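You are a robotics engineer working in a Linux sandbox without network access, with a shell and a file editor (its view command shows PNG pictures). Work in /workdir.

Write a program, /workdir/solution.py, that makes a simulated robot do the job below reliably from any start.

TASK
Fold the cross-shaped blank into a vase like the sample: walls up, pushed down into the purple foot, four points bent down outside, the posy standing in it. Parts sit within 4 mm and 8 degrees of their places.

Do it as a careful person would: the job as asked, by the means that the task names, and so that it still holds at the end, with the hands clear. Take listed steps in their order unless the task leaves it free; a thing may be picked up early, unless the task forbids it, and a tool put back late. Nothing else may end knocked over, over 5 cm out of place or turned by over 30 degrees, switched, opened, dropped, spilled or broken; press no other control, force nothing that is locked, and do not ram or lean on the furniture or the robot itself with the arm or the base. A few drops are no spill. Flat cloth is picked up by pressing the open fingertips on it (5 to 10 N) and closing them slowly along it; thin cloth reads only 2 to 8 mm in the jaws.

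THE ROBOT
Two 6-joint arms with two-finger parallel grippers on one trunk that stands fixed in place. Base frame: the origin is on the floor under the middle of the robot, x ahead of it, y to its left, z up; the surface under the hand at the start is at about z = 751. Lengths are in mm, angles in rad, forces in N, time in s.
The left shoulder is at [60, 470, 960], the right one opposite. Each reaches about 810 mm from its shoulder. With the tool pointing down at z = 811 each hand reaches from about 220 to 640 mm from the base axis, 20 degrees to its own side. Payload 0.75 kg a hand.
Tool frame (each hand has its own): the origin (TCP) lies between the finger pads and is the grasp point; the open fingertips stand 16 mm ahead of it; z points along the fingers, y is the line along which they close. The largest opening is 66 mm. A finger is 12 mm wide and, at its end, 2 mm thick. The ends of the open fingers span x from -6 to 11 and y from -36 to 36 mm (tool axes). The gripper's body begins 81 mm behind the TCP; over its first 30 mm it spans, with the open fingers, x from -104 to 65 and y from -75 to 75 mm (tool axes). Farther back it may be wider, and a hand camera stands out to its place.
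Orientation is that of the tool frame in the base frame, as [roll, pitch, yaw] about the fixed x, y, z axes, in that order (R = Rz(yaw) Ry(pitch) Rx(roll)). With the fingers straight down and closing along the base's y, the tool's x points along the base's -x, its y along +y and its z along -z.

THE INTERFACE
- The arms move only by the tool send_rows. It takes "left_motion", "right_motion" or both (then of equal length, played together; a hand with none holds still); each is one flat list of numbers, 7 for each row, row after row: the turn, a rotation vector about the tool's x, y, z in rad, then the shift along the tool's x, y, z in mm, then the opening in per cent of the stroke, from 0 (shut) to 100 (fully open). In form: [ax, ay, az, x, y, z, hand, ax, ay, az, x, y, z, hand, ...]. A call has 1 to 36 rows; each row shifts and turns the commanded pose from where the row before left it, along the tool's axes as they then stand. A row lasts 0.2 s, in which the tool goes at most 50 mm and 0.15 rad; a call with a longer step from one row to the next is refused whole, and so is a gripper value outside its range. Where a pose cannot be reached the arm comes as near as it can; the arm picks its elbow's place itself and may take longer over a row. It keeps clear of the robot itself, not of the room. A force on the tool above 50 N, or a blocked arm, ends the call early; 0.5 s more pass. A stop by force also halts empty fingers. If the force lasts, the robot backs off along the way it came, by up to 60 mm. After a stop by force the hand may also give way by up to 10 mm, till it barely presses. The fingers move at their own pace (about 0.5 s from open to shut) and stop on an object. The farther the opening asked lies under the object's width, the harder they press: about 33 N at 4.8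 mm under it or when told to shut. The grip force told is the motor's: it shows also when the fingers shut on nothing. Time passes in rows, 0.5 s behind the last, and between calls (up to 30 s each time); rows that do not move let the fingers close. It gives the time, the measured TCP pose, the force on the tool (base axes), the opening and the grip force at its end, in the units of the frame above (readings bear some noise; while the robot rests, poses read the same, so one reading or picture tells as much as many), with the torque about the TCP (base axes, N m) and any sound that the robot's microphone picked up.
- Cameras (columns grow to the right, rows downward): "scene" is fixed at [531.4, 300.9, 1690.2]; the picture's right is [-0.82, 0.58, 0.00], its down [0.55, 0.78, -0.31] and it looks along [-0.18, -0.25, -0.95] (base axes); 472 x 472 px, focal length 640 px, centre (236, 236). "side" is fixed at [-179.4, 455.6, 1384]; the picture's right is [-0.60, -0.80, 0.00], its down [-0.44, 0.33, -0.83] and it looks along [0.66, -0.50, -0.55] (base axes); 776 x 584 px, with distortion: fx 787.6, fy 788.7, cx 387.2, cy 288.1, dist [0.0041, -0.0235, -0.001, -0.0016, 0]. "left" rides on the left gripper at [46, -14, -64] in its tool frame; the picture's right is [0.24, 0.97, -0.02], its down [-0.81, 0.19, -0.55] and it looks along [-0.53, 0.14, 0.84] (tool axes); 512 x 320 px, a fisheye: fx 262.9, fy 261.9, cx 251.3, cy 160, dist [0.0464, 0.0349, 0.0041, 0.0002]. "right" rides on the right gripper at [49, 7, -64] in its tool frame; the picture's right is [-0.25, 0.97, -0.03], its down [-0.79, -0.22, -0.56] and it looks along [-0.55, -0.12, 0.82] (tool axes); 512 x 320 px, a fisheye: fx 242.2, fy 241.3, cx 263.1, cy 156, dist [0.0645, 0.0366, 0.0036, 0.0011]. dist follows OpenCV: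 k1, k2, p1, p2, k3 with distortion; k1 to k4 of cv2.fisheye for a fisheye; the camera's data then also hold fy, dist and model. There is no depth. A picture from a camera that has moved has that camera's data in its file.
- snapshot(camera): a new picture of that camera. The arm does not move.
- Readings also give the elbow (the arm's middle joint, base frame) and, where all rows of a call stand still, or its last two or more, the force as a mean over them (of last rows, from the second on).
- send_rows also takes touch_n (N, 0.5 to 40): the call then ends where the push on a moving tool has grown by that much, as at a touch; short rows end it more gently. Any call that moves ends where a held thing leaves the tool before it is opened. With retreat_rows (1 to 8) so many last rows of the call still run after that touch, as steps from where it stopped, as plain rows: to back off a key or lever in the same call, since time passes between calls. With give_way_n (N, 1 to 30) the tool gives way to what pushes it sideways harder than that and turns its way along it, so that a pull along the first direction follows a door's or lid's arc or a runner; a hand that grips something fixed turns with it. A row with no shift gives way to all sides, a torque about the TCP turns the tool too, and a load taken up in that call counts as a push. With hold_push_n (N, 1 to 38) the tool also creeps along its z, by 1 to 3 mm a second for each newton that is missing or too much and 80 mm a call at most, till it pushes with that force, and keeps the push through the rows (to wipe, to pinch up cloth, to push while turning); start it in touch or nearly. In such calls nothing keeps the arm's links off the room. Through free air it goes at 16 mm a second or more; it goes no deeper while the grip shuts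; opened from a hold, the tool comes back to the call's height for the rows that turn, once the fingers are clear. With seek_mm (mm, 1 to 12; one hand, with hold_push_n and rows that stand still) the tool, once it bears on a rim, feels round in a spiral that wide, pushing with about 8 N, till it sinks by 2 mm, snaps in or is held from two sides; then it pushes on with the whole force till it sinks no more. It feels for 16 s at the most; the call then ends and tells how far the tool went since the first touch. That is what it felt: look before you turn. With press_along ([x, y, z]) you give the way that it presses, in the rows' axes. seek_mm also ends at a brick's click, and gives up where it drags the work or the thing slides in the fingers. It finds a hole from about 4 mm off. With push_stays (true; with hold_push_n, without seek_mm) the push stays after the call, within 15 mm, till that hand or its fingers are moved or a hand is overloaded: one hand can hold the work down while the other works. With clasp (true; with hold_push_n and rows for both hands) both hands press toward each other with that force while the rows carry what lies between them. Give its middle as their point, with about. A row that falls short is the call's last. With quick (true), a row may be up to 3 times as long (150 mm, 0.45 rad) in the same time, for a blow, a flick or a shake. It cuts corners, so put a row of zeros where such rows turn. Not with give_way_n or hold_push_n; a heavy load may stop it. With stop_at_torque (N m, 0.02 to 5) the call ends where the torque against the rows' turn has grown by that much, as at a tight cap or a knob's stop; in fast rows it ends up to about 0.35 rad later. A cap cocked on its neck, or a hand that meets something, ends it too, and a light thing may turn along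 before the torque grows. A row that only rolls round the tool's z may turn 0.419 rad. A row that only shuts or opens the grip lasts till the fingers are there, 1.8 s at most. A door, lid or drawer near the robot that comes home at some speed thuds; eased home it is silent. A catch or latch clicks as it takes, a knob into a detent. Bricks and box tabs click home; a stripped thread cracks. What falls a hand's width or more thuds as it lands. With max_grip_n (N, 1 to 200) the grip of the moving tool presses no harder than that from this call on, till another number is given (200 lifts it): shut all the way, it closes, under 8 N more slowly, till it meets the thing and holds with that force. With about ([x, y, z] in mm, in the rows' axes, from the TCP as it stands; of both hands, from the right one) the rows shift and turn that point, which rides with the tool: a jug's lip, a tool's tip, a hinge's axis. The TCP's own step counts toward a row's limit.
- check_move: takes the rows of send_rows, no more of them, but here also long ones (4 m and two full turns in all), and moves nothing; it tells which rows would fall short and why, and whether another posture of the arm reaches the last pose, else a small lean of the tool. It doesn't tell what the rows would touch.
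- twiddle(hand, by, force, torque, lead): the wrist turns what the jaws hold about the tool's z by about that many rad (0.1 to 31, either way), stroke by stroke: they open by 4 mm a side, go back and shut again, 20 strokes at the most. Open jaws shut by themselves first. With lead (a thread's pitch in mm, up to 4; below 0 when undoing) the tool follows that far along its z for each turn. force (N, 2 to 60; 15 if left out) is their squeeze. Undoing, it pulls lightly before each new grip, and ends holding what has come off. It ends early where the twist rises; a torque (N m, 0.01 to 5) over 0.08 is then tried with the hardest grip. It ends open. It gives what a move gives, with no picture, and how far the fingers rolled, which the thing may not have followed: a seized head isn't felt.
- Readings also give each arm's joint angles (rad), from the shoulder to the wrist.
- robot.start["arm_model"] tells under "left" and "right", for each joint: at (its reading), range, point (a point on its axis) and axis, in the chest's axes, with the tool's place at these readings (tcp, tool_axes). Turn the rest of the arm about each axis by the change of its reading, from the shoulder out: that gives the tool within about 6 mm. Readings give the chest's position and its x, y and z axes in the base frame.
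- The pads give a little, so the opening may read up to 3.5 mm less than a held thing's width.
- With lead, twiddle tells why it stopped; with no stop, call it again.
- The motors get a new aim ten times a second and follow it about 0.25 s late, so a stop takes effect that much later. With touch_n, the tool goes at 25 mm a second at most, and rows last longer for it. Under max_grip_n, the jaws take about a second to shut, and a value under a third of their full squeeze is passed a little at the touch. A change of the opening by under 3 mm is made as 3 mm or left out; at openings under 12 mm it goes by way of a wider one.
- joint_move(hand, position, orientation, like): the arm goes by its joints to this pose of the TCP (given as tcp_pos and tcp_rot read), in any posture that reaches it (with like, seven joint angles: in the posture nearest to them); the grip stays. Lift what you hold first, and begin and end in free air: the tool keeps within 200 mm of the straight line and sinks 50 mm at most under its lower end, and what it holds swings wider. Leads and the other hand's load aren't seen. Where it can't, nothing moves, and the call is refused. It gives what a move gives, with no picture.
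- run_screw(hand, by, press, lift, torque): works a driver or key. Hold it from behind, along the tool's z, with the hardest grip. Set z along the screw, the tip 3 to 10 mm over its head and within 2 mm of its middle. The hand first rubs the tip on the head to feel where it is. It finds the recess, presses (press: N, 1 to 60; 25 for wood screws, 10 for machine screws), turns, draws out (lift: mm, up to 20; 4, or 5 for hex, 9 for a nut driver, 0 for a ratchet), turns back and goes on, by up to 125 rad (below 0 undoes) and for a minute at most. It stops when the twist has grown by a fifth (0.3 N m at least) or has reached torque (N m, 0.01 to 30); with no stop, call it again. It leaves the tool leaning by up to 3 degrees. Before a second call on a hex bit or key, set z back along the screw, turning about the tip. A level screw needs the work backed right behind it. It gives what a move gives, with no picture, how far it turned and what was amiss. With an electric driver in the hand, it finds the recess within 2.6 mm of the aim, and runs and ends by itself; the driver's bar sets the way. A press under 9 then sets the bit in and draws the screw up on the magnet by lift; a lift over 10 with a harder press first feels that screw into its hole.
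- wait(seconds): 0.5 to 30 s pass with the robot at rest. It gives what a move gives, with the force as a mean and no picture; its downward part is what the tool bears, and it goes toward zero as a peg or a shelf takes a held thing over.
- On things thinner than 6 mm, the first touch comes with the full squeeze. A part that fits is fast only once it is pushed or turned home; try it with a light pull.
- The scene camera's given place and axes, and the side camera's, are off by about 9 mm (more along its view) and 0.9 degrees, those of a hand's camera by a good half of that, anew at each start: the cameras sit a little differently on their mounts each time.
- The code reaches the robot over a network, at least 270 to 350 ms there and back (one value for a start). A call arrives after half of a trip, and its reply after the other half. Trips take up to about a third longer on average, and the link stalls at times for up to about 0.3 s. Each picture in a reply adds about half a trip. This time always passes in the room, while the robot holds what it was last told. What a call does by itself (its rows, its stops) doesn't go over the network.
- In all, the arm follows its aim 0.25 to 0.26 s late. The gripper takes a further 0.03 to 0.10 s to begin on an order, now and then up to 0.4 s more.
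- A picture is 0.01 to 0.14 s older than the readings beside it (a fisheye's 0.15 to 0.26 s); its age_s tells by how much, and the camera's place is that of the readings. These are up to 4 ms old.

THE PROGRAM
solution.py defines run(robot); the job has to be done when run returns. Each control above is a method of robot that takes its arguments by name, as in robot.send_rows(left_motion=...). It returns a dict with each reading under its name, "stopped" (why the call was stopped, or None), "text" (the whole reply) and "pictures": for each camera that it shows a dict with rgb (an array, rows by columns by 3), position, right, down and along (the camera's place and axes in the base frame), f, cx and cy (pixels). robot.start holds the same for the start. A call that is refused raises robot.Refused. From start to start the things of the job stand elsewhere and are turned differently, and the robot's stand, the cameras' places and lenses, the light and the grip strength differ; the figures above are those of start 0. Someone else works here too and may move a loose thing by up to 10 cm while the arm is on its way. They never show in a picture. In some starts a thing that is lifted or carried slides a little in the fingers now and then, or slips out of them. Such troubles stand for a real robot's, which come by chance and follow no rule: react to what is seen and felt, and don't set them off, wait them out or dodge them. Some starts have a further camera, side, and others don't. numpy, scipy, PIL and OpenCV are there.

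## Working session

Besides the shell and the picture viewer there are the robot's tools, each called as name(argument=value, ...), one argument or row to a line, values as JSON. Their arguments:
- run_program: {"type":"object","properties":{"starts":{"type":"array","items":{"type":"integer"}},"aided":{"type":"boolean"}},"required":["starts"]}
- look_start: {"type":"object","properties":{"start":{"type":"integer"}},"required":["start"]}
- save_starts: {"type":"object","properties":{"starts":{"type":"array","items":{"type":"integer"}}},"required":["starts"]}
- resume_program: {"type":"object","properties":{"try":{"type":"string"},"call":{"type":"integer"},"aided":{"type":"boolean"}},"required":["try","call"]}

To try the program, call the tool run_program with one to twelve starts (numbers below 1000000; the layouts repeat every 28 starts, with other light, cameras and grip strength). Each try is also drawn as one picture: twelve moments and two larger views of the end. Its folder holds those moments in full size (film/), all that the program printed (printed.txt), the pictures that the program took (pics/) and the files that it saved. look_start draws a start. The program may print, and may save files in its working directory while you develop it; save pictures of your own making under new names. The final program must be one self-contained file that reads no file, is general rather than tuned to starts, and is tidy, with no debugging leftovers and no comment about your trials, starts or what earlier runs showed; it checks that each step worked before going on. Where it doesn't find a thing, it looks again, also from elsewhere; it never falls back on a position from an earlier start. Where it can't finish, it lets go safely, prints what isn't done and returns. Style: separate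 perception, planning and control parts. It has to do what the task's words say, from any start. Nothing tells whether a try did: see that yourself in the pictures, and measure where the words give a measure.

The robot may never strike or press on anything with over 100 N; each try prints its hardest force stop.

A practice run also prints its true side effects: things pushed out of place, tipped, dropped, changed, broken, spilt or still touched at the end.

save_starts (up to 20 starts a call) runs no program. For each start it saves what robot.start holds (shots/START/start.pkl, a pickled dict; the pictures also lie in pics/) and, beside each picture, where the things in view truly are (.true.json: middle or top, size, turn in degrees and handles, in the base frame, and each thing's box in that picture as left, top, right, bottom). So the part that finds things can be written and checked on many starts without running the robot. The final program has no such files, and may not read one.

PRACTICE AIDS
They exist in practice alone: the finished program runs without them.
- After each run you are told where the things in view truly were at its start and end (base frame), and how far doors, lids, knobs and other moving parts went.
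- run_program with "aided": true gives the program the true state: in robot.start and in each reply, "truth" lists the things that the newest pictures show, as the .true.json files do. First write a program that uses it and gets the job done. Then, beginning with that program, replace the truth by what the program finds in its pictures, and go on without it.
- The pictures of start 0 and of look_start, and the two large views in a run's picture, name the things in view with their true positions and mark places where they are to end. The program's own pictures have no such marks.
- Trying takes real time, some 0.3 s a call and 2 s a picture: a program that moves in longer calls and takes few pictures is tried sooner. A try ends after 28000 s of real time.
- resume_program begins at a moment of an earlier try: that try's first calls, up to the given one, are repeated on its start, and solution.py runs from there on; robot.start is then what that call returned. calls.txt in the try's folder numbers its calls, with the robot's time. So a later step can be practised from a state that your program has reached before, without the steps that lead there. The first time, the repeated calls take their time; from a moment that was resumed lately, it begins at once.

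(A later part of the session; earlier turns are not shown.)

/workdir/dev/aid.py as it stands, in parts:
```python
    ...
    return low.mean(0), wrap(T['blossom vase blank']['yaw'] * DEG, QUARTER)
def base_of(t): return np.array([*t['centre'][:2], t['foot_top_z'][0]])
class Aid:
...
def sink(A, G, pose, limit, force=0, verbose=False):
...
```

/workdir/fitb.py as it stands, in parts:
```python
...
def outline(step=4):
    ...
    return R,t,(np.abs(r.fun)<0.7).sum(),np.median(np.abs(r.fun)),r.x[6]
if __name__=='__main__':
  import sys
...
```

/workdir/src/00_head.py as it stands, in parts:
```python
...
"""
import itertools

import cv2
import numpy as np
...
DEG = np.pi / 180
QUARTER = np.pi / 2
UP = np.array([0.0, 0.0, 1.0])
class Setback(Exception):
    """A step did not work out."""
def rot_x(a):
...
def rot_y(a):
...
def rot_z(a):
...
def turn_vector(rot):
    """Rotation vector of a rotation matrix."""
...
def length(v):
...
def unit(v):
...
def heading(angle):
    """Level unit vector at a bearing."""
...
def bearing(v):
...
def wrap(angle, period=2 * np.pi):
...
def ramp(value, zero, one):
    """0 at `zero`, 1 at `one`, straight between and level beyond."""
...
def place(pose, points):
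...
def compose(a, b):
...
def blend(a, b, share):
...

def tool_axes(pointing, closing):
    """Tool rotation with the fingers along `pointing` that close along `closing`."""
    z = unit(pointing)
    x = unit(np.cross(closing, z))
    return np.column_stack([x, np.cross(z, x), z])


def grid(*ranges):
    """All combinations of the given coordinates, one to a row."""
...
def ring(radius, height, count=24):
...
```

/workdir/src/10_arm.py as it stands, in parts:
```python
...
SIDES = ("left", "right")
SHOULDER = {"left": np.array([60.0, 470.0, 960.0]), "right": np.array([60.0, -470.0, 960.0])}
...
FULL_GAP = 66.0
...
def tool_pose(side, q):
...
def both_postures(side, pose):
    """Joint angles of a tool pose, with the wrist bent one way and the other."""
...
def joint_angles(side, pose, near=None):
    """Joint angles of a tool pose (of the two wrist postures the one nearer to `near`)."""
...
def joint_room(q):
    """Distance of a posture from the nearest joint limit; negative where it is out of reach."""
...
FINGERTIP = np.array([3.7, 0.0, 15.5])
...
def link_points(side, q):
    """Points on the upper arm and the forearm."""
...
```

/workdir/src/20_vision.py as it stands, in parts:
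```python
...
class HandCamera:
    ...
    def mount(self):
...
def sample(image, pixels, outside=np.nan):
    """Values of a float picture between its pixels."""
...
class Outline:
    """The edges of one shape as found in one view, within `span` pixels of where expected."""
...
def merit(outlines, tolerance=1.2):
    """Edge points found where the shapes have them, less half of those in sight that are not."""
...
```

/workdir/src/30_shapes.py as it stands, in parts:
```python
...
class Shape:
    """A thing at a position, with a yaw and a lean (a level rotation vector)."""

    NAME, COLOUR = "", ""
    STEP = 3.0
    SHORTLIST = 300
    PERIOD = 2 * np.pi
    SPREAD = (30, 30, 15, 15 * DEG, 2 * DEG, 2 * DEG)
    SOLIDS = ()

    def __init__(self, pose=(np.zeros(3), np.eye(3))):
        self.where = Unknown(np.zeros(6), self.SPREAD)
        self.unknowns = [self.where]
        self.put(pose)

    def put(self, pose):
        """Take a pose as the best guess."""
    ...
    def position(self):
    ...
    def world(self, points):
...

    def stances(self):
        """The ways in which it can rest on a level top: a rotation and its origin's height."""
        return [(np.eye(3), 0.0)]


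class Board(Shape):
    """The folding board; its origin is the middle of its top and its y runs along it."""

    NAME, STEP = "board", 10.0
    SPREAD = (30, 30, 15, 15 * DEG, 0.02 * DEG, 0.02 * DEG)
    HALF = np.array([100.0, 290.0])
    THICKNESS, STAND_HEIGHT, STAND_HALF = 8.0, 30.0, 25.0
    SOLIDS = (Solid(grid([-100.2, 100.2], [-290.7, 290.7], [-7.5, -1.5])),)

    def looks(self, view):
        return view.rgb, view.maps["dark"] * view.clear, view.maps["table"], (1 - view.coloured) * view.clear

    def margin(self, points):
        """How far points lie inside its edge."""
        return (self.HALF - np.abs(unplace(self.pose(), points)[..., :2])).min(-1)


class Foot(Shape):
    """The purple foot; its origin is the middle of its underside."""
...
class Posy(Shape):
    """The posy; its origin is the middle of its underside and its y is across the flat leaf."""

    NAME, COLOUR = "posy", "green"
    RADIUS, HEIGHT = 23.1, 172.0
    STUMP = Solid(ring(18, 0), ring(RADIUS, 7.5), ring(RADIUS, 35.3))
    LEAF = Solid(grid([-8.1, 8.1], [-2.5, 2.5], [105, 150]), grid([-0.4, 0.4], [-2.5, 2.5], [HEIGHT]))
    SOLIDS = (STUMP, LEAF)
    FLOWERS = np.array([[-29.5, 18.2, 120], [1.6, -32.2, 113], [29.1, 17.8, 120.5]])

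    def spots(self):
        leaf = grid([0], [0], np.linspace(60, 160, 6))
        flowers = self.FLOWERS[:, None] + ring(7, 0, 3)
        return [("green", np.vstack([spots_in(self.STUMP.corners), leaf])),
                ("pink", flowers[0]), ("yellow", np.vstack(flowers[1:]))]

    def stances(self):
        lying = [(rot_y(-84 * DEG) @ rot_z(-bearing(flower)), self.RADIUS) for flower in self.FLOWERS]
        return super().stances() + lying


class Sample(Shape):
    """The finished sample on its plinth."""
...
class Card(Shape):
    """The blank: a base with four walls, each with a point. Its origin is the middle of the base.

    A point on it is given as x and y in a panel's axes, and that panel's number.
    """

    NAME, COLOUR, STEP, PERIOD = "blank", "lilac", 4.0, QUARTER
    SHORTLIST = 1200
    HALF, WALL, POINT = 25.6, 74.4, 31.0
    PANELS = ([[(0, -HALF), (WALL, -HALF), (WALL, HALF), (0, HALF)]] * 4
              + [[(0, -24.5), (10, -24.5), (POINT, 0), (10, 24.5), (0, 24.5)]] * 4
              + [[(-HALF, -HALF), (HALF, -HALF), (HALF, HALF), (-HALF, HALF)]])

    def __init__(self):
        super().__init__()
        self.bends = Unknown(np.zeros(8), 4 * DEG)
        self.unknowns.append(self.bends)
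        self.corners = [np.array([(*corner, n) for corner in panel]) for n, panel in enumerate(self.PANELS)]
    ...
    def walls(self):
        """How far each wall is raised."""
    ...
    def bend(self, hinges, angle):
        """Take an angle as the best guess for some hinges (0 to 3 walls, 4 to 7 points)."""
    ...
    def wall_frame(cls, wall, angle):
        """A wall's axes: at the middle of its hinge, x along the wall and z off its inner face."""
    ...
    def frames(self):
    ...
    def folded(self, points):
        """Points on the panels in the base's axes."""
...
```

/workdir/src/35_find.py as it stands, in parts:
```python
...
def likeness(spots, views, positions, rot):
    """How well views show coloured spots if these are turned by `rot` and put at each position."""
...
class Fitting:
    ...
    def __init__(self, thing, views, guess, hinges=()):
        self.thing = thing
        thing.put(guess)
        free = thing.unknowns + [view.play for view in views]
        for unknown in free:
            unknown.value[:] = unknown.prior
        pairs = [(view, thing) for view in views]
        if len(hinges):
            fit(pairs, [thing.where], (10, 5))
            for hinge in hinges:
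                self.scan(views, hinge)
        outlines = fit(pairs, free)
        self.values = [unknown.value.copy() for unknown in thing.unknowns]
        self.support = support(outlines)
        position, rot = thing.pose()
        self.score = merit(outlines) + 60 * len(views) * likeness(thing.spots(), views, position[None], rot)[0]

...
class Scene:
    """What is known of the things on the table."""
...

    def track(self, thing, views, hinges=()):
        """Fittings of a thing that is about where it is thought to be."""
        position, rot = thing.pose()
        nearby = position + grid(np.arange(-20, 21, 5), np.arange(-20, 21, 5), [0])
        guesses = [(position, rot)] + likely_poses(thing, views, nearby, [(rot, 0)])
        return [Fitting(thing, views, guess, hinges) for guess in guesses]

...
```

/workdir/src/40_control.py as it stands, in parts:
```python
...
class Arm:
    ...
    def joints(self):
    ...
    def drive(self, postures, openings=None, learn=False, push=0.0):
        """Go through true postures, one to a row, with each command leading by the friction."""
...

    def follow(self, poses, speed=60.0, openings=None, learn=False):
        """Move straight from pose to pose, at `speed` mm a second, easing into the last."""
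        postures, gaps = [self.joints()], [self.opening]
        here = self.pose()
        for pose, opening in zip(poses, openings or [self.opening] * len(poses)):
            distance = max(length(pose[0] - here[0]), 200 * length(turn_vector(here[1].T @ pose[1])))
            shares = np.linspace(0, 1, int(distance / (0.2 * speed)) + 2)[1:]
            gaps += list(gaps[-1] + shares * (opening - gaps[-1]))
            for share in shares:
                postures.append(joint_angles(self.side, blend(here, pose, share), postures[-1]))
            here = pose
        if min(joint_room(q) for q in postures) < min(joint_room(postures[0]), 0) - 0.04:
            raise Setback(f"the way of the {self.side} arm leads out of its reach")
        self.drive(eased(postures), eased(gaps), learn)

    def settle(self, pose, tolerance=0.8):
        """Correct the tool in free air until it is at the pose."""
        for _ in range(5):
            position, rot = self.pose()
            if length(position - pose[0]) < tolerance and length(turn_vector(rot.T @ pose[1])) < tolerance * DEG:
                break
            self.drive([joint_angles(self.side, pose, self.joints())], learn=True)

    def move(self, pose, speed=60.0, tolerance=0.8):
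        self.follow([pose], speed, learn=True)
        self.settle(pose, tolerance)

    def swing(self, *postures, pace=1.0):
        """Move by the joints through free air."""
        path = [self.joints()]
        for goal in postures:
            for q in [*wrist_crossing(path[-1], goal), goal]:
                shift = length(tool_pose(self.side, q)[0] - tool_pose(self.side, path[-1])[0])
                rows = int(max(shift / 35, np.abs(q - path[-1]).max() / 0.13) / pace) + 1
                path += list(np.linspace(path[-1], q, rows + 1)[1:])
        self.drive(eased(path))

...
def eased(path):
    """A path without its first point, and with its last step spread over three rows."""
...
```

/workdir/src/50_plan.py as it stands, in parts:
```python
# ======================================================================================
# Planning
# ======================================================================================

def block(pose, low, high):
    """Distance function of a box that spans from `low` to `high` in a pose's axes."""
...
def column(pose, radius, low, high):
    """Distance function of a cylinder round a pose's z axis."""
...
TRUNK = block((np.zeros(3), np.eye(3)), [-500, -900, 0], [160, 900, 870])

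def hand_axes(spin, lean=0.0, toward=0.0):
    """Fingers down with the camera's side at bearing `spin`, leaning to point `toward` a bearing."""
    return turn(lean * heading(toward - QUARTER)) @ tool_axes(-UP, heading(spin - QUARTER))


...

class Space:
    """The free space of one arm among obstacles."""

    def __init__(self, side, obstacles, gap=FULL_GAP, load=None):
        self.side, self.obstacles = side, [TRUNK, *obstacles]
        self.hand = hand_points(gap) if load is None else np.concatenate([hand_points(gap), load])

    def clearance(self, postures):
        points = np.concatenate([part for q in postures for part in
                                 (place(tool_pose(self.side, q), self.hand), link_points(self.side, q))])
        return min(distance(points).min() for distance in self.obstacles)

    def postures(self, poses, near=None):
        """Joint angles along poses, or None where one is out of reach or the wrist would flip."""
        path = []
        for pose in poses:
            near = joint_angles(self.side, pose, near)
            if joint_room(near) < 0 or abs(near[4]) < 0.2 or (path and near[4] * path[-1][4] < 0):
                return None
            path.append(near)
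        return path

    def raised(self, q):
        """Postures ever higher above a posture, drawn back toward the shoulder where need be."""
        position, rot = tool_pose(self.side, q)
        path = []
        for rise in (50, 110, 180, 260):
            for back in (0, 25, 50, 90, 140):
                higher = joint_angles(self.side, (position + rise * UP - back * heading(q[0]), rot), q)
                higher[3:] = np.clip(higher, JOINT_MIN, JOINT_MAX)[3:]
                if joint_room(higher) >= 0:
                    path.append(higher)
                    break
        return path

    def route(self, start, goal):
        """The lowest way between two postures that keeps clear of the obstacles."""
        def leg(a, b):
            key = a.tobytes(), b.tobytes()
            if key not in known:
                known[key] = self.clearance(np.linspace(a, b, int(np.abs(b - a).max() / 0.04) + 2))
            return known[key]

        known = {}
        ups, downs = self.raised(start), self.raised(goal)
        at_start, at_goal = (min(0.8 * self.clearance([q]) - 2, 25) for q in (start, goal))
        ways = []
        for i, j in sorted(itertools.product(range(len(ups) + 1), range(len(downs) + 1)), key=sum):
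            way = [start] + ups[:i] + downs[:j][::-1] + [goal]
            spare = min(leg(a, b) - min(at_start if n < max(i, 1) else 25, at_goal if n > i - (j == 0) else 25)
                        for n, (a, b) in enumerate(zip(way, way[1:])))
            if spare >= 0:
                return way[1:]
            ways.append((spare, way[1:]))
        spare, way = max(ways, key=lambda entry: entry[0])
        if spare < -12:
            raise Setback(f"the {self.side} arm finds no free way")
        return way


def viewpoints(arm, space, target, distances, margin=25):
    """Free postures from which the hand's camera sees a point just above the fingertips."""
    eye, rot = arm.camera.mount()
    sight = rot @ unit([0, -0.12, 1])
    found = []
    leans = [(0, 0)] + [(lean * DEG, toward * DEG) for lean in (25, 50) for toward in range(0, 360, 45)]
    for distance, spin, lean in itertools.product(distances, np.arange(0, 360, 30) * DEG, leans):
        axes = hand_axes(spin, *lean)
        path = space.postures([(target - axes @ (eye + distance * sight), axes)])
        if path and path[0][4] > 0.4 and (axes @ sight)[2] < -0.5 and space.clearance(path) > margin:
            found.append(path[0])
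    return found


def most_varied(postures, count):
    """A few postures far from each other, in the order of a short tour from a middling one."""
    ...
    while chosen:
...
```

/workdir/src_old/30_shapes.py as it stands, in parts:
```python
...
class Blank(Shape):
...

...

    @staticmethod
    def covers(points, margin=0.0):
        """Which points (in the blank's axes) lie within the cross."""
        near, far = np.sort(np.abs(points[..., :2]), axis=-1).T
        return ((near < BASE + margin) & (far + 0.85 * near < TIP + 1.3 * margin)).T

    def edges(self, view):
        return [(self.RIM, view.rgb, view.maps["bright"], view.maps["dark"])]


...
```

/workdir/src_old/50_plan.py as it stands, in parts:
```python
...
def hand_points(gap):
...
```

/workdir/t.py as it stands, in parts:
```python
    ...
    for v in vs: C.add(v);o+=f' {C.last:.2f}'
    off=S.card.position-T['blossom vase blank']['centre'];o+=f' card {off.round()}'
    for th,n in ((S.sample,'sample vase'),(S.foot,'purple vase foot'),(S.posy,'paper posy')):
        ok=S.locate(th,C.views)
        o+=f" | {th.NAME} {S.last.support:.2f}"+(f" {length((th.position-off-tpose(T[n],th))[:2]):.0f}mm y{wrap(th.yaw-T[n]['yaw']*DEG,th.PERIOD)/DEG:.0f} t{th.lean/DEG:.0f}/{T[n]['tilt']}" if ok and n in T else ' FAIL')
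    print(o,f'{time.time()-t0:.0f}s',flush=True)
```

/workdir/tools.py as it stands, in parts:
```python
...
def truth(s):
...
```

```bash
cd /workdir && python - <<'E'
p='src/35_find.py';s=open(p).read()
s=s.replace("self.score = merit(outlines) + 60 * len(views) * likeness(thing.spots(), views, position[None], rot)[0]","self.score = self.support * likeness(thing.spots(), views, position[None], rot)[0]")
s=s.replace('''    def track(self, thing, views, hinges=()):''','''    @staticmethod
    def unmoved(thing, views):
        """Whether views show a thing where it is thought to be, or too little of that place to tell."""
        outlines = [Outline(view, thing, 4) for view in views]
        return merit(outlines, 3) > 0.4 * sum(len(outline.expected) for outline in outlines) - 12

    def track(self, thing, views, hinges=()):''')
open(p,'w').write(s)

p='src/40_control.py';s=open(p).read()
a=s.index('    def follow(');b=s.index('    def settle(')
s=s[:a]+'''    def follow(self, steps, speed=60.0, learn=False):
        """Move straight through (pose, opening) steps, at `speed` mm a second, easing into the last."""
        poses, openings = zip(*in_between([(self.pose(), self.opening), *steps], 0.2 * speed))
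        postures = [self.joints()]
        for pose in poses[1:]:
            postures.append(joint_angles(self.side, pose, postures[-1]))
        if min(joint_room(q) for q in postures) < min(joint_room(postures[0]), 0) - 0.06:
            raise Setback(f"the way of the {self.side} arm leads out of its reach")
        self.drive(eased(postures), eased(openings), learn)

'''+s[b:]
s=s.replace("self.follow([pose], speed, learn=True)","self.follow([(pose, self.opening)], speed, learn=True)")
s=s.replace('''    def swing(self''','''    def sink(self, pose, limit):
        """Go down toward a pose in short steps, pushing harder (up to `limit` N) where it is held up."""
        push = 0.0
        for _ in range(60):
            height = self.pose()[0][2]
            if height < pose[0][2] + 0.5 or push > limit:
                break
            lower = shifted(pose, max(height - 2 - pose[0][2], 0) * UP)
            self.drive([joint_angles(self.side, lower, self.joints())], push=push)
            gone = height - self.pose()[0][2]
            push = push + 2.5 if gone < 1 else max(push - 1.5 * (gone > 3.5), 0)

    def swing(self''')
open(p,'w').write(s)
p='src/00_head.py';s=open(p).read()
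s=s.replace('''def tool_axes(''','''def shifted(pose, shift):
    return pose[0] + shift, pose[1]


def backed(pose, distance):
    """A tool pose drawn back along its fingers."""
    return shifted(pose, -distance * pose[1][:, 2])


def pose_distance(a, b, lever=200.0):
    return max(length(a[0] - b[0]), lever * length(turn_vector(a[1].T @ b[1])))


def in_between(steps, spacing):
    """(pose, opening) steps, filled in so that none is longer than `spacing`."""
    filled = [steps[0]]
    for (a, gap_a), (b, gap_b) in zip(steps, steps[1:]):
        for share in np.linspace(0, 1, int(pose_distance(a, b) / spacing) + 2)[1:]:
            filled.append((blend(a, b, share), gap_a + share * (gap_b - gap_a)))
    return filled


def tool_axes(''')
s=s.replace("import itertools\n","import itertools\nfrom collections import namedtuple\n")
open(p,'w').write(s)

p='src/50_plan.py';s=open(p).read()
s=s.replace("# Planning\n","# Planning: free space\n")
a=s.index('def hand_axes');
s=s[:a]+'''def bulk(thing):
    """Distance functions of a thing's parts."""
    pose = thing.pose()
    if isinstance(thing, Card):
        return [block(compose(pose, frame), [*panel.min(0)[:2], -1], [*panel.max(0)[:2], 1])
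                for frame, panel in zip(thing.frames(), thing.corners)]
    if isinstance(thing, Posy):
        return [column(pose, Posy.RADIUS, 0, 95), column(pose, 8, 0, Posy.HEIGHT),
                *(column((thing.world(flower), pose[1]), 19, -17, 15) for flower in Posy.FLOWERS)]
    if isinstance(thing, Sample):
        return [column(pose, 60, 0, 155), column(pose, 10, 0, Sample.HEIGHT)]
    return [column(pose, 43, 0, Foot.HEIGHT)]


def obstacles(scene, *but):
    """Distance functions of all that a hand must keep clear of."""
    def nearest(parts):
        return lambda points: np.min([part(points) for part in parts], axis=0)

    board = scene.board.pose()
    others = block(board, [Board.HALF[0] + 70, -900, -100], [900, 900, 120])
    found = [TRUNK, block(board, [-900, -900, -100], [900, 900, -Board.THICKNESS]),
             block(board, [*-Board.HALF, -100], [*Board.HALF, 0]),
             column((scene.stand, board[1]), 1.3 * Board.STAND_HALF, -100, -2),
             # Other things stand beyond the board: a place to be shunned, but not forbidden.
             lambda points: np.maximum(20 + others(points) / 5, 8)]
    for thing in (scene.card, scene.foot, scene.posy, scene.sample):
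        if not thing.position.any():
            found.append(block(board, [-150, -340, 0], [150, 340, Sample.HEIGHT]))
        elif thing not in but:
            found.append(nearest(bulk(thing)))
    return found


'''+s[a:]
a=s.index('class Space');b=s.index('    def raised')
s=s[:a]+'''class Space:
    """The free space of one arm among obstacles."""

    def __init__(self, side, hindrances, gap=FULL_GAP):
        self.side, self.hindrances, self.gap = side, hindrances, gap

    def clearances(self, postures, gaps=None):
        """The least distance from each obstacle over some postures."""
        points = [link_points(self.side, q) for q in postures]
        points += [place(tool_pose(self.side, q), hand_points(gap))
                   for q, gap in zip(postures, gaps or itertools.repeat(self.gap))]
        return np.array([distance(np.concatenate(points)).min() for distance in self.hindrances])

    def postures(self, poses, first):
        """Joint angles along poses, or None where one is out of reach or the wrist would flip."""
        path = [first]
        for pose in poses:
            path.append(joint_angles(self.side, pose, path[-1]))
            if joint_room(path[-1]) < 0 or path[-1][4] * np.sign(first[4]) < 0.2:
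                return None
        return path[1:]

'''+s[b:]
s=s.replace("known[key] = self.clearance(np.linspace(a, b, int(np.abs(b - a).max() / 0.04) + 2))","known[key] = self.clearances(np.linspace(a, b, int(np.abs(b - a).max() / 0.05) + 2)).min()")
s=s.replace("self.clearance([q]) - 2, 25)","self.clearances([q]).min() - 2, 25)")
a=s.index('def viewpoints');b=s.index('def most_varied')
s=s[:a]+'''Plan = namedtuple("Plan", "side posture motion")


def best_plan(motions, hindrances):
    """Of some motions, the one that an arm does with the most room to spare, or None."""
    reachable = []
    for motion, side in itertools.product(motions, SIDES):
        space = Space(side, hindrances)
        for first in both_postures(side, motion.steps()[0][0]):
            if joint_room(first) < 0:
                continue
            poses, gaps = zip(*in_between(motion.steps(), 35))
            path = space.postures(poses, first)
            if path:
                cramped = ramp(min(map(joint_room, path)), 0.3, 0) ** 2
                straight = ramp(min(abs(q[4]) for q in path), 0.55, 0.2) ** 2
                reachable.append((motion.cost + cramped + straight, space, path, gaps, motion))
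    best, least = None, np.inf
    for cost, space, path, gaps, motion in sorted(reachable, key=lambda entry: entry[0]):
        if cost >= least:
            break
        clearances = space.clearances(path, gaps)
        cost += 3 * (ramp(clearances, 25, 0) ** 2).sum()
        if cost < least and clearances.min() > 2:
            best, least = Plan(space.side, path[0], motion), cost
    return best


def viewpoints(arm, hindrances, target, distances):
    """Free postures from which the hand's camera sees a point just above the fingertips."""
    eye, rot = arm.camera.mount()
    sight, space, found = rot @ unit([0, -0.12, 1]), Space(arm.side, hindrances), []
    leans = [(0, 0)] + [(lean * DEG, toward * DEG) for lean in (25, 50) for toward in range(0, 360, 45)]
    for distance, spin, lean in itertools.product(distances, np.arange(0, 360, 30) * DEG, leans):
        axes = hand_axes(spin, *lean)
        q = joint_angles(arm.side, (target - axes @ (eye + distance * sight), axes))
        if joint_room(q) > 0 and q[4] > 0.4 and (axes @ sight)[2] < -0.5 and space.clearances([q]).min() > 25:
            found.append(q)
    return found


def best_viewpoint(arm, scene, thing, earlier):
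    """A posture near the present one that shows a thing freely, and from another side than earlier views."""
    target = thing.world(thing.MIDDLE)
    screens = [part for other in (scene.posy, scene.sample) for part in bulk(other)
               if length((other.position - target)[:2]) > 40]

    def cost(q):
        eye = compose(tool_pose(arm.side, q), arm.camera.mount())[0]
        way, line = unit(eye - target), np.linspace(target, eye, 10)
        return (np.abs(q - arm.joints()).max() + 4 * abs(way[2] - 0.75)
                + 3 * max([ramp(screen(line).min(), 45, 0) for screen in screens], default=0)
                + 4 * sum(ramp(way @ unit(view.pose()[0] - target), 0.55, 1) for view in earlier))

    return min(viewpoints(arm, obstacles(scene), target, (thing.VIEW_DISTANCE,)), key=cost, default=None)


'''+s[b:]
open(p,'w').write(s)
p='src/30_shapes.py';s=open(p).read()
s=s.replace("    SHORTLIST = 300\n","    SHORTLIST = 300\n    MIDDLE, VIEW_DISTANCE = 30 * UP, 220.0\n")
s=s.replace("    RADIUS, HEIGHT = 23.1, 172.0\n","    MIDDLE, VIEW_DISTANCE = 85 * UP, 235.0\n    RADIUS, HEIGHT = 23.1, 172.0\n")
s=s.replace("    SHORTLIST = 1200\n","    SHORTLIST = 1200\n    MIDDLE, VIEW_DISTANCE = 40 * UP, 235.0\n")
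open(p,'w').write(s)
E
cat > src/55_motions.py <<'E'
# ======================================================================================
# Planning: the motions of the job
#
# A motion holds lists of (tool pose, opening) steps, and a cost that ranks it among its like.
# ======================================================================================

Grasp = namedtuple("Grasp", "pose opening approach force gaps cost")
Grasp.__doc__ = "A tool pose in a thing's axes; how to come to it; the gaps that show it is held."


def fingertips_at(point, axes):
    return point - axes @ FINGERTIP, axes


def wall_hold(roll, skew):
    """The tool's pose in the axes of a wall that it pinches."""
    return fingertips_at(np.array([46.5, 0, 0]), rot_z(skew) @ tool_axes([-1, 0, 0], roll * UP))


def grasps(thing):
    """The ways to hold a thing that stands upright."""
    found = []
    for roll in (1, -1):
        if isinstance(thing, Card):
            found += [Grasp(compose(Card.wall_frame(wall, angle), wall_hold(roll, skew)), 34, 75, 200, (-1, 2),
                            2 * abs(skew))
                      for wall, angle in enumerate(thing.walls) for skew in np.array([0, 20, -20]) * DEG]
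        elif isinstance(thing, Foot):
            found += [Grasp(compose((np.zeros(3), rot_z(wall * QUARTER)), fingertips_at(
                np.array([31.5, 0, 23]), rot_y(-7 * DEG) @ rot_x(lean) @ tool_axes(-UP, [roll, 0, 0]))),
                26, 45, 15, (1, 13), abs(lean))
                for wall in range(4) for lean in np.array([0, 20, -20, 40, -40]) * DEG]
        else:
            found += [Grasp(backed(fingertips_at(149 * UP, rot_y(lean) @ tool_axes(-UP, [0, roll, 0])), -8),
                            24, 55, 15, (0.8, 7), abs(lean))
                      for lean in np.arange(-60, 61, 15) * DEG]
    return found


class Carry:
    """Take a thing by a grasp, move it through a list of poses and let go of it."""

    def __init__(self, grasp, path, cost=0.0):
        self.grasp, self.path, self.cost = grasp, path, grasp.cost + cost

    def steps(self):
        poses = [compose(pose, self.grasp.pose) for pose in self.path]
        poses = [backed(poses[0], self.grasp.approach), *poses, backed(poses[-1], self.grasp.approach)]
        return [(pose, self.grasp.opening) for pose in poses]


def carry_path(scene, thing, goal):
    """Poses of a thing from where it is, straight up, across as low as is free, and down to a goal."""
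    start, hindrances = thing.pose(), obstacles(scene, thing)
    for height in max(start[0][2], goal[0][2]) + np.arange(12, 220, 8):
        ends = [(shifted(pose, (height - pose[0][2]) * UP), 0) for pose in (start, goal)]
        across = [pose for pose, _ in in_between(ends, 20)]
        points = np.concatenate([place(pose, thing.hull()) for pose in across])
        if min(distance(points).min() for distance in hindrances) >= 8:
            break
    return [start, *across, goal]


def plan_carry(scene, thing, goals, holds=None):
    """The best way to bring a thing to one of some poses."""
    paths = [carry_path(scene, thing, goal) for goal in goals]
    motions = [Carry(grasp, path, 0.002 * pose_distance(path[0], path[-1]))
               for grasp in holds or grasps(thing) for path in paths]
    return best_plan(motions, obstacles(scene, thing))


class Fold:
    """Pinch a wall, crease it beyond upright over the stand, and turn the blank by `twist`."""

    def __init__(self, scene, wall, roll, skew, top, twist):
        card, hold = scene.card, wall_hold(roll, skew)
        out = card.yaw + wall * QUARTER

        def under(radius, height, pitch, gap=FULL_GAP):
            """The lower fingertip at a radius and a height from the blank's middle."""
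            slope = rot_z(out) @ rot_y(-pitch * DEG)
            tip = card.position + radius * heading(out) + height * UP + gap / 2 * slope[:, 2]
            return fingertips_at(tip, slope @ hold[1]), gap

        def holding(angle, rise, yaw=0.0):
            base = scene.stand + rise * UP, rot_z(card.yaw + yaw)
            return compose(compose(base, Card.wall_frame(wall, angle * DEG)), hold), 0

        if card.walls[wall] < 18 * DEG:
            start = 20
            self.reach = [under(150, 20, 30), under(145, -15, 28), under(115, -18, 25), under(70, -18, 22)]
            self.close = [under(70, -3, 20), under(70, 10, 18, 50), under(70, 18, 15, 14)]
        else:
            start = max(card.walls[wall] / DEG, 24)
            pinch = compose(compose(card.pose(), Card.wall_frame(wall, start * DEG)), hold)
            self.reach, self.close = [(backed(pinch, 80), 40), (pinch, 40)], [(pinch, 20)]
        self.crease = [holding(angle, max(0, 16 - 0.4 * angle)) for angle in np.linspace(start, top, 8)]
        self.ease = [holding(top - 8 + share * (76 - top), 2, share * twist) for share in np.linspace(0, 1, 8)]
        self.leave = [(self.ease[-1][0], 56), (backed(self.ease[-1][0], 80), 56)]
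        self.cost = 1.5 * abs(skew) + 0.1 * abs(twist)

    def steps(self):
        return self.reach + self.close + self.crease + self.ease + self.leave


def plan_fold(scene, walls, top):
    """The best way to crease one of some walls that leaves the next one facing the same arm."""
    side = min(SIDES, key=lambda name: length(SHOULDER[name] - scene.stand))
    along = scene.board.yaw + QUARTER
    free_end = along + np.pi * (heading(along) @ (scene.stand - scene.board.position) < 0)
    handy = free_end + 0.3 * wrap(bearing(SHOULDER[side] - scene.stand) - 48 * DEG - free_end)
    motions = []
    for wall, twist in itertools.product(walls, np.arange(-105, 106, 15) * DEG):
        if abs(wrap(scene.card.yaw + wall * QUARTER - handy)) > 100 * DEG and len(walls) == 4:
            continue
        amiss = min((abs(wrap(scene.card.yaw + other * QUARTER + twist - handy))
                     for other in walls if other != wall), default=0.3 * abs(twist))
        for roll, skew in itertools.product((1, -1), np.array([0, 15, -15, 30, -30]) * DEG):
            if amiss < 50 * DEG:
                motions.append(Fold(scene, wall, roll, skew, top, twist))
                motions[-1].cost += 5 * amiss ** 2
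    return best_plan(motions, obstacles(scene, scene.card))


class Press:
    """Push the blank's base down into the foot with shut fingers, to a height above its underside."""

    def __init__(self, scene, spin, depth):
        def at(height):
            return fingertips_at(scene.foot.position + height * UP, hand_axes(spin))

        base = scene.card.position[2] - scene.foot.position[2]
        self.above, self.near, self.bottom = at(base + 120), at(base + 6), at(depth)
        self.cost = 0.0

    def steps(self):
        return [(self.above, 0), (self.bottom, 0)]


def plan_press(scene, offset, depth):
    """The best way to press with the hand turned by `offset` against the walls."""
    motions = [Press(scene, scene.foot.yaw + offset + k * QUARTER, depth) for k in range(4)]
    return best_plan(motions, obstacles(scene, scene.card, scene.foot))


class Bend:
    """Spread a point outward while the other finger braces the far wall, then pinch it to its wall."""

    def __init__(self, card, wall, roll):
        crease = place(compose(card.pose(), card.frames()[4 + wall]), np.zeros(3))
        out = card.yaw + wall * QUARTER

        def at(beyond, above, gap, tilt=0):
            """The outer fingertip so far beyond and above the crease."""
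            axes = hand_axes(out + roll * QUARTER, tilt * DEG, out)
            return fingertips_at(crease + beyond * heading(out) + above * UP - roll * gap / 2 * axes[:, 1], axes), gap

        self.enter = [at(-22, 50, 14), at(-22, 4, 14, 16)]
        self.spread = [at(-9, 8, 40, 16), at(-4, 9, 50, 16), at(13, 11, 66, 16)]
        self.wrap = [at(14, -3, 66, 4), at(14, -4, 22), at(13, -12, 19), at(9, -20, 14), at(5, -20, 14)]
        self.leave = [at(13, -20, 30), at(24, -20, 50), at(39, -18, 66), at(39, 50, 66)]
        self.wall, self.cost = wall, 0.0

    def steps(self):
        return self.enter + self.spread + self.wrap + self.leave


def plan_bend(scene, walls):
    motions = [Bend(scene.card, wall, roll) for wall in walls for roll in (1, -1)]
    return best_plan(motions, obstacles(scene, scene.card, scene.foot))


def plan_layout(scene, foot_stays=False):
    """Places for the foot and the posy, as near as can be to where they are, with room to work."""
    def choices(thing):
        spots = scene.board.world(grid(np.arange(-66, 67, 6), np.arange(-252, 253, 6), [0]))
        spots = np.vstack([thing.position, spots])
        way = length(spots - thing.position)
        return spots, 0.05 * way + 5 * (way > 0)

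    def short(spots, other, wanted):
        return np.maximum(wanted - length((spots - other)[..., :2]), 0)

    card_radius = 131 if scene.card.walls.min() < 40 * DEG else 40
    feet, foot_cost = choices(scene.foot)
    reach = np.min([length((feet - SHOULDER[side])[:, :2]) for side in SIDES], axis=0)
    foot_cost += (np.maximum(reach - 535, 0) + 2 * np.maximum(33 - scene.board.margin(feet), 0)
                  + short(feet, scene.stand, card_radius + 46) + 0.5 * short(feet, scene.sample.position, 170))
    foot_cost[1:] += 1e6 * foot_stays
    posies, posy_cost = choices(scene.posy)
    posy_cost += short(posies, scene.stand, card_radius + 32) + short(posies, scene.sample.position, 125)
    posy_cost[0] += 1e6 * (scene.posy.lean > 30 * DEG)
    cost = foot_cost[:, None] + posy_cost + 0.7 * short(feet[:, None], posies, 160)
    foot, posy = np.unravel_index(cost.argmin(), cost.shape)
    return feet[foot], posies[posy]


E
python - <<'E'
p='/workdir/src/30_shapes.py';s=open(p).read()
s=s.replace('''    def stances(self):
        """The ways''','''    def hull(self):
        """Its outermost points, in its own axes."""
        return self.SOLIDS[0].corners

    def stances(self):
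        """The ways''')
s=s.replace('''    def stances(self):
        lying =''','''    def hull(self):
        return np.vstack([self.STUMP.corners, self.LEAF.corners, *(self.FLOWERS[:, None] + ring(19, -8, 6))])

    def stances(self):
        lying =''')
s=s.replace('''    def stances(self):
        on_wall''','''    def hull(self):
        return self.folded(self.samples[::4, 0])

    def stances(self):
        on_wall''')
open(p,'w').write(s)
E
cat > sim.py <<'E'
from lib import *
from tools import truth
def true_scene(s):
    T=truth(s);S=Scene.__new__(Scene);b=T['folding board']
    S.board=Board((np.array([*b['centre'][:2],b['foot_top_z'][0]+8]),rot_z(wrap((b['yaw']+90)*DEG,np.pi))))
    S.card,S.foot,S.posy,S.sample=Card(),Foot(),Posy(),Sample()
    z=S.board.position[2]
    t=T['blossom vase blank'];S.card.put((np.array([*t['centre'][:2],z+30.5]),rot_z(t['yaw']*DEG)));S.stand=S.card.position
    t=T['purple vase foot'];S.foot.put((np.array([*t['centre'][:2],z]),rot_z(t['yaw']*DEG)))
    t=T['paper posy'];S.posy.put((place((np.array([*t['centre'][:2],z]),rot_z(t['yaw']*DEG)),[0,4.6,0]),rot_z(t['yaw']*DEG)))
    S.sample.put((S.board.world([51,-245,0]),S.board.pose()[1]))
    return S
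if __name__=='__main__':
  for s in map(int,sys.argv[1:]):
    S=true_scene(s);t0=time.time();f,p=plan_layout(S);o=f'{s}: '
    for th,g in ((S.posy,p),(S.foot,f)):
        d=length(g-th.position)
        if d>0:
            P=plan_carry(S,th,[(g,rot_z(th.yaw))]);o+=f'{th.NAME}{d:.0f}{P.side[0] if P else "!!"} ';th.put((g,rot_z(th.yaw)))
    o+=f'[fp{length(f-p):.0f} fs{length(f-S.sample.position):.0f} fc{length((f-S.stand)[:2]):.0f} r{min(length((f-SHOULDER[k])[:2]) for k in SIDES):.0f}] '
    W=[0,1,2,3]
    while W:
        P=plan_fold(S,W,105)
        if not P: o+='FOLD!! ';break
        m=P.motion;tip=place(m.close[-1][0],FINGERTIP)-S.stand;out=bearing(tip);w=int(round((out-S.card.yaw)/QUARTER))%4
        tw=wrap(bearing(place(m.ease[-1][0],FINGERTIP)-S.stand)-out)
        o+=f'{P.side[0]}{out/DEG:.0f}s{wrap(bearing(-m.close[-1][0][1][:,2])-out)/DEG:.0f}t{tw/DEG:.0f} '
        S.card.bend(w,58*DEG);S.card.put((S.stand,rot_z(S.card.yaw+tw)));W.remove(w)
    S.card.bend([0,1,2,3],58*DEG)
    P=plan_carry(S,S.card,[(S.foot.position+31*UP,rot_z(S.foot.yaw+k*QUARTER)) for k in range(4)]);o+=f'| set {P.side[0]} h{P.motion.path[1][0][2]-S.stand[2]:.0f} ' if P else '| SET!! '
    S.card.put((S.foot.position+4*UP,rot_z(S.foot.yaw)));S.card.bend([0,1,2,3],87*DEG)
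    for off in (45,0): P=plan_press(S,off*DEG,25 if off else 4);o+=P.side[0] if P else 'PRESS!!'
    for w in range(4): P=plan_bend(S,[w]);o+=P.side[0] if P else 'BEND!!'
    S.card.bend([4,5,6,7],108*DEG)
    P=plan_carry(S,S.posy,[(S.card.position,rot_z(S.posy.yaw+k*DEG)) for k in range(-90,91,30)]);o+=f' posy {P.side[0]} h{P.motion.path[1][0][2]-S.board.position[2]:.0f} l{P.motion.grasp.cost/DEG:.0f}' if P else ' POSY!!'
    print(o,f'{time.time()-t0:.0f}s',flush=True)
E
cat > par.sh <<'E'
export OMP_NUM_THREADS=1 OPENBLAS_NUM_THREADS=1; (python $1 0 1 2 3 4 5 6 7 8 9 10 11 12 13 > /tmp/a.txt 2>&1 & python $1 14 15 16 45 18 19 20 21 22 23 24 25 26 27 > /tmp/b.txt 2>&1; wait); cat /tmp/a.txt /tmp/b.txt
E
bash par.sh sim.py
```

```text
0: posy111r foot29r [fp160 fs204 fc206 r535] l99s0t60 l69s-0t90 l69s-0t90 l69s-0t-0 | set l h20 rrrrrr posy r h88 l0 6s
1: posy67r foot93r [fp160 fs181 fc216 r533] l94s-0t-90 l94s0t-90 l94s0t-90 l94s-0t-0 | set l h20 rrrrrr posy r h88 l0 11s
2: posy190r foot96r [fp160 fs137 fc333 r535] FOLD!! | set l h68 rrrBEND!!rBEND!! posy r h88 l60 3s
3: posy62r foot25r [fp162 fs227 fc178 r532] l79s-0t90 l79s-0t90 l79s-0t90 l79s-0t-0 | set l h20 rrrrrr posy r h88 l0 8s
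4: posy34r foot31r [fp160 fs216 fc192 r532] l93s0t75 l78s0t90 l78s0t90 l78s0t0 | set l h20 rrrrrr posy r h88 l0 7s
5: posy19r foot71r [fp161 fs203 fc196 r534] l84s0t75 l69s0t90 l69s0t90 l69s0t0 | set l h20 rrrrrr posy r h88 l0 8s
6: posy51r [fp162 fs221 fc183 r506] l95s0t-105 l80s0t-90 l80s0t-90 l80s0t0 | set l h20 rrrrrr posy r h88 l0 11s
7: posy17r [fp184 fs183 fc223 r487] l68s0t90 l68s0t90 l68s0t90 l68s-0t-0 | set l h20 rrrrrr posy r h88 l0 7s
8: posy21r foot160r [fp162 fs261 fc180 r532] l98s0t75 l83s0t90 l83s0t90 l83s0t-0 | set l h20 lllrll posy r h88 l15 6s
9: posy87r foot74r [fp161 fs173 fc229 r533] l100s0t-90 l100s0t-90 l100s0t-90 l100s0t0 | set l h20 rrrrrr posy r h88 l0 8s
10: posy54r [fp161 fs217 fc191 r477] l107s0t60 l77s0t90 l77s0t90 l77s0t-0 | set r h20 rrrrrr posy r h88 l0 5s
11: foot32r [fp161 fs209 fc227 r418] l68s0t105 l83s0t90 l83s0t90 l83s0t0 | set l h52 rrrrrr posy r h88 l30 7s
12: foot55r [fp163 fs186 fc221 r534] l104s0t-105 l89s-0t-90 l89s0t-90 l89s0t0 | set l h20 rrrrrr posy r h88 l0 10s
13: posy27r foot44r [fp161 fs192 fc219 r528] l75s0t-75 l90s0t-90 l90s0t-90 l90s0t0 | set l h20 rrrBEND!!rr posy r h88 l0 10s
14: posy54r foot26r [fp161 fs173 fc227 r533] l97s0t-90 l97s0t-90 l97s0t-90 l97s0t-0 | set l h20 rrrrrBEND!! posy r h88 l0 10s
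15: posy50r foot27r [fp160 fs193 fc201 r534] l96s0t75 l81s0t90 l81s0t90 l81s0t0 | set l h20 rrrrrr posy r h88 l0 6s
16: posy146r foot20r [fp160 fs227 fc179 r442] l81s0t75 l66s0t90 l66s0t90 l66s0t0 | set l h20 rrrrrr posy r h88 l0 8s
45: foot46r [fp159 fs174 fc229 r534] l105s0t60 l75s0t90 l75s0t90 l75s0t0 | set l h20 rrrrrr posy r h88 l0 6s
18: posy15r foot56r [fp165 fs215 fc184 r534] l104s0t60 l74s0t90 l74s0t90 l74s0t0 | set l h20 rrrrrr posy r h88 l0 6s
19: posy87r foot96r [fp161 fs196 fc206 r533] l87s0t-75 l102s0t-90 l102s0t-90 l102s0t0 | set l h20 rrrrrr posy r h88 l0 9s
20: foot52l [fp169 fs227 fc180 r498] l111s-0t-105 l96s0t-90 l96s0t-90 l96s0t0 | set l h20 llllll posy l h88 l15 11s
21: posy74l foot147!! [fp161 fs173 fc263 r431] l107s0t60 l77s0t90 l77s0t90 l77s0t-0 | set l h92 rrrrrr posy r h88 l45 6s
22: posy52r foot120l [fp174 fs250 fc192 r533] l78s0t-75 l93s0t-90 l93s-0t-90 l93s0t0 | set l h20 llllll posy r h88 l15 10s
23: posy68r foot52r [fp161 fs196 fc207 r535] l84s0t-75 l99s0t-90 l99s0t-90 l99s0t0 | set l h20 rrrrrr posy r h88 l0 10s
24: posy37r [fp160 fs232 fc176 r514] l111s-0t-105 l96s0t-90 l96s0t-90 l96s0t0 | set l h20 rrrrrr posy r h88 l0 8s
25: posy55r foot49r [fp162 fs205 fc201 r533] l113s0t-105 l98s0t-90 l98s-0t-90 l98s-0t0 | set l h20 rrrrrr posy r h88 l0 8s
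26: posy45r foot58r [fp161 fs196 fc204 r535] l96s0t-90 l96s0t-90 l96s0t-90 l96s0t0 | set l h20 rrrrrr posy r h88 l0 10s
27: [fp254 fs195 fc228 r480] l66s0t-60 l96s0t-90 l96s0t-90 l96s0t0 | set l h20 rrrrrr posy r h88 l45 9s
```

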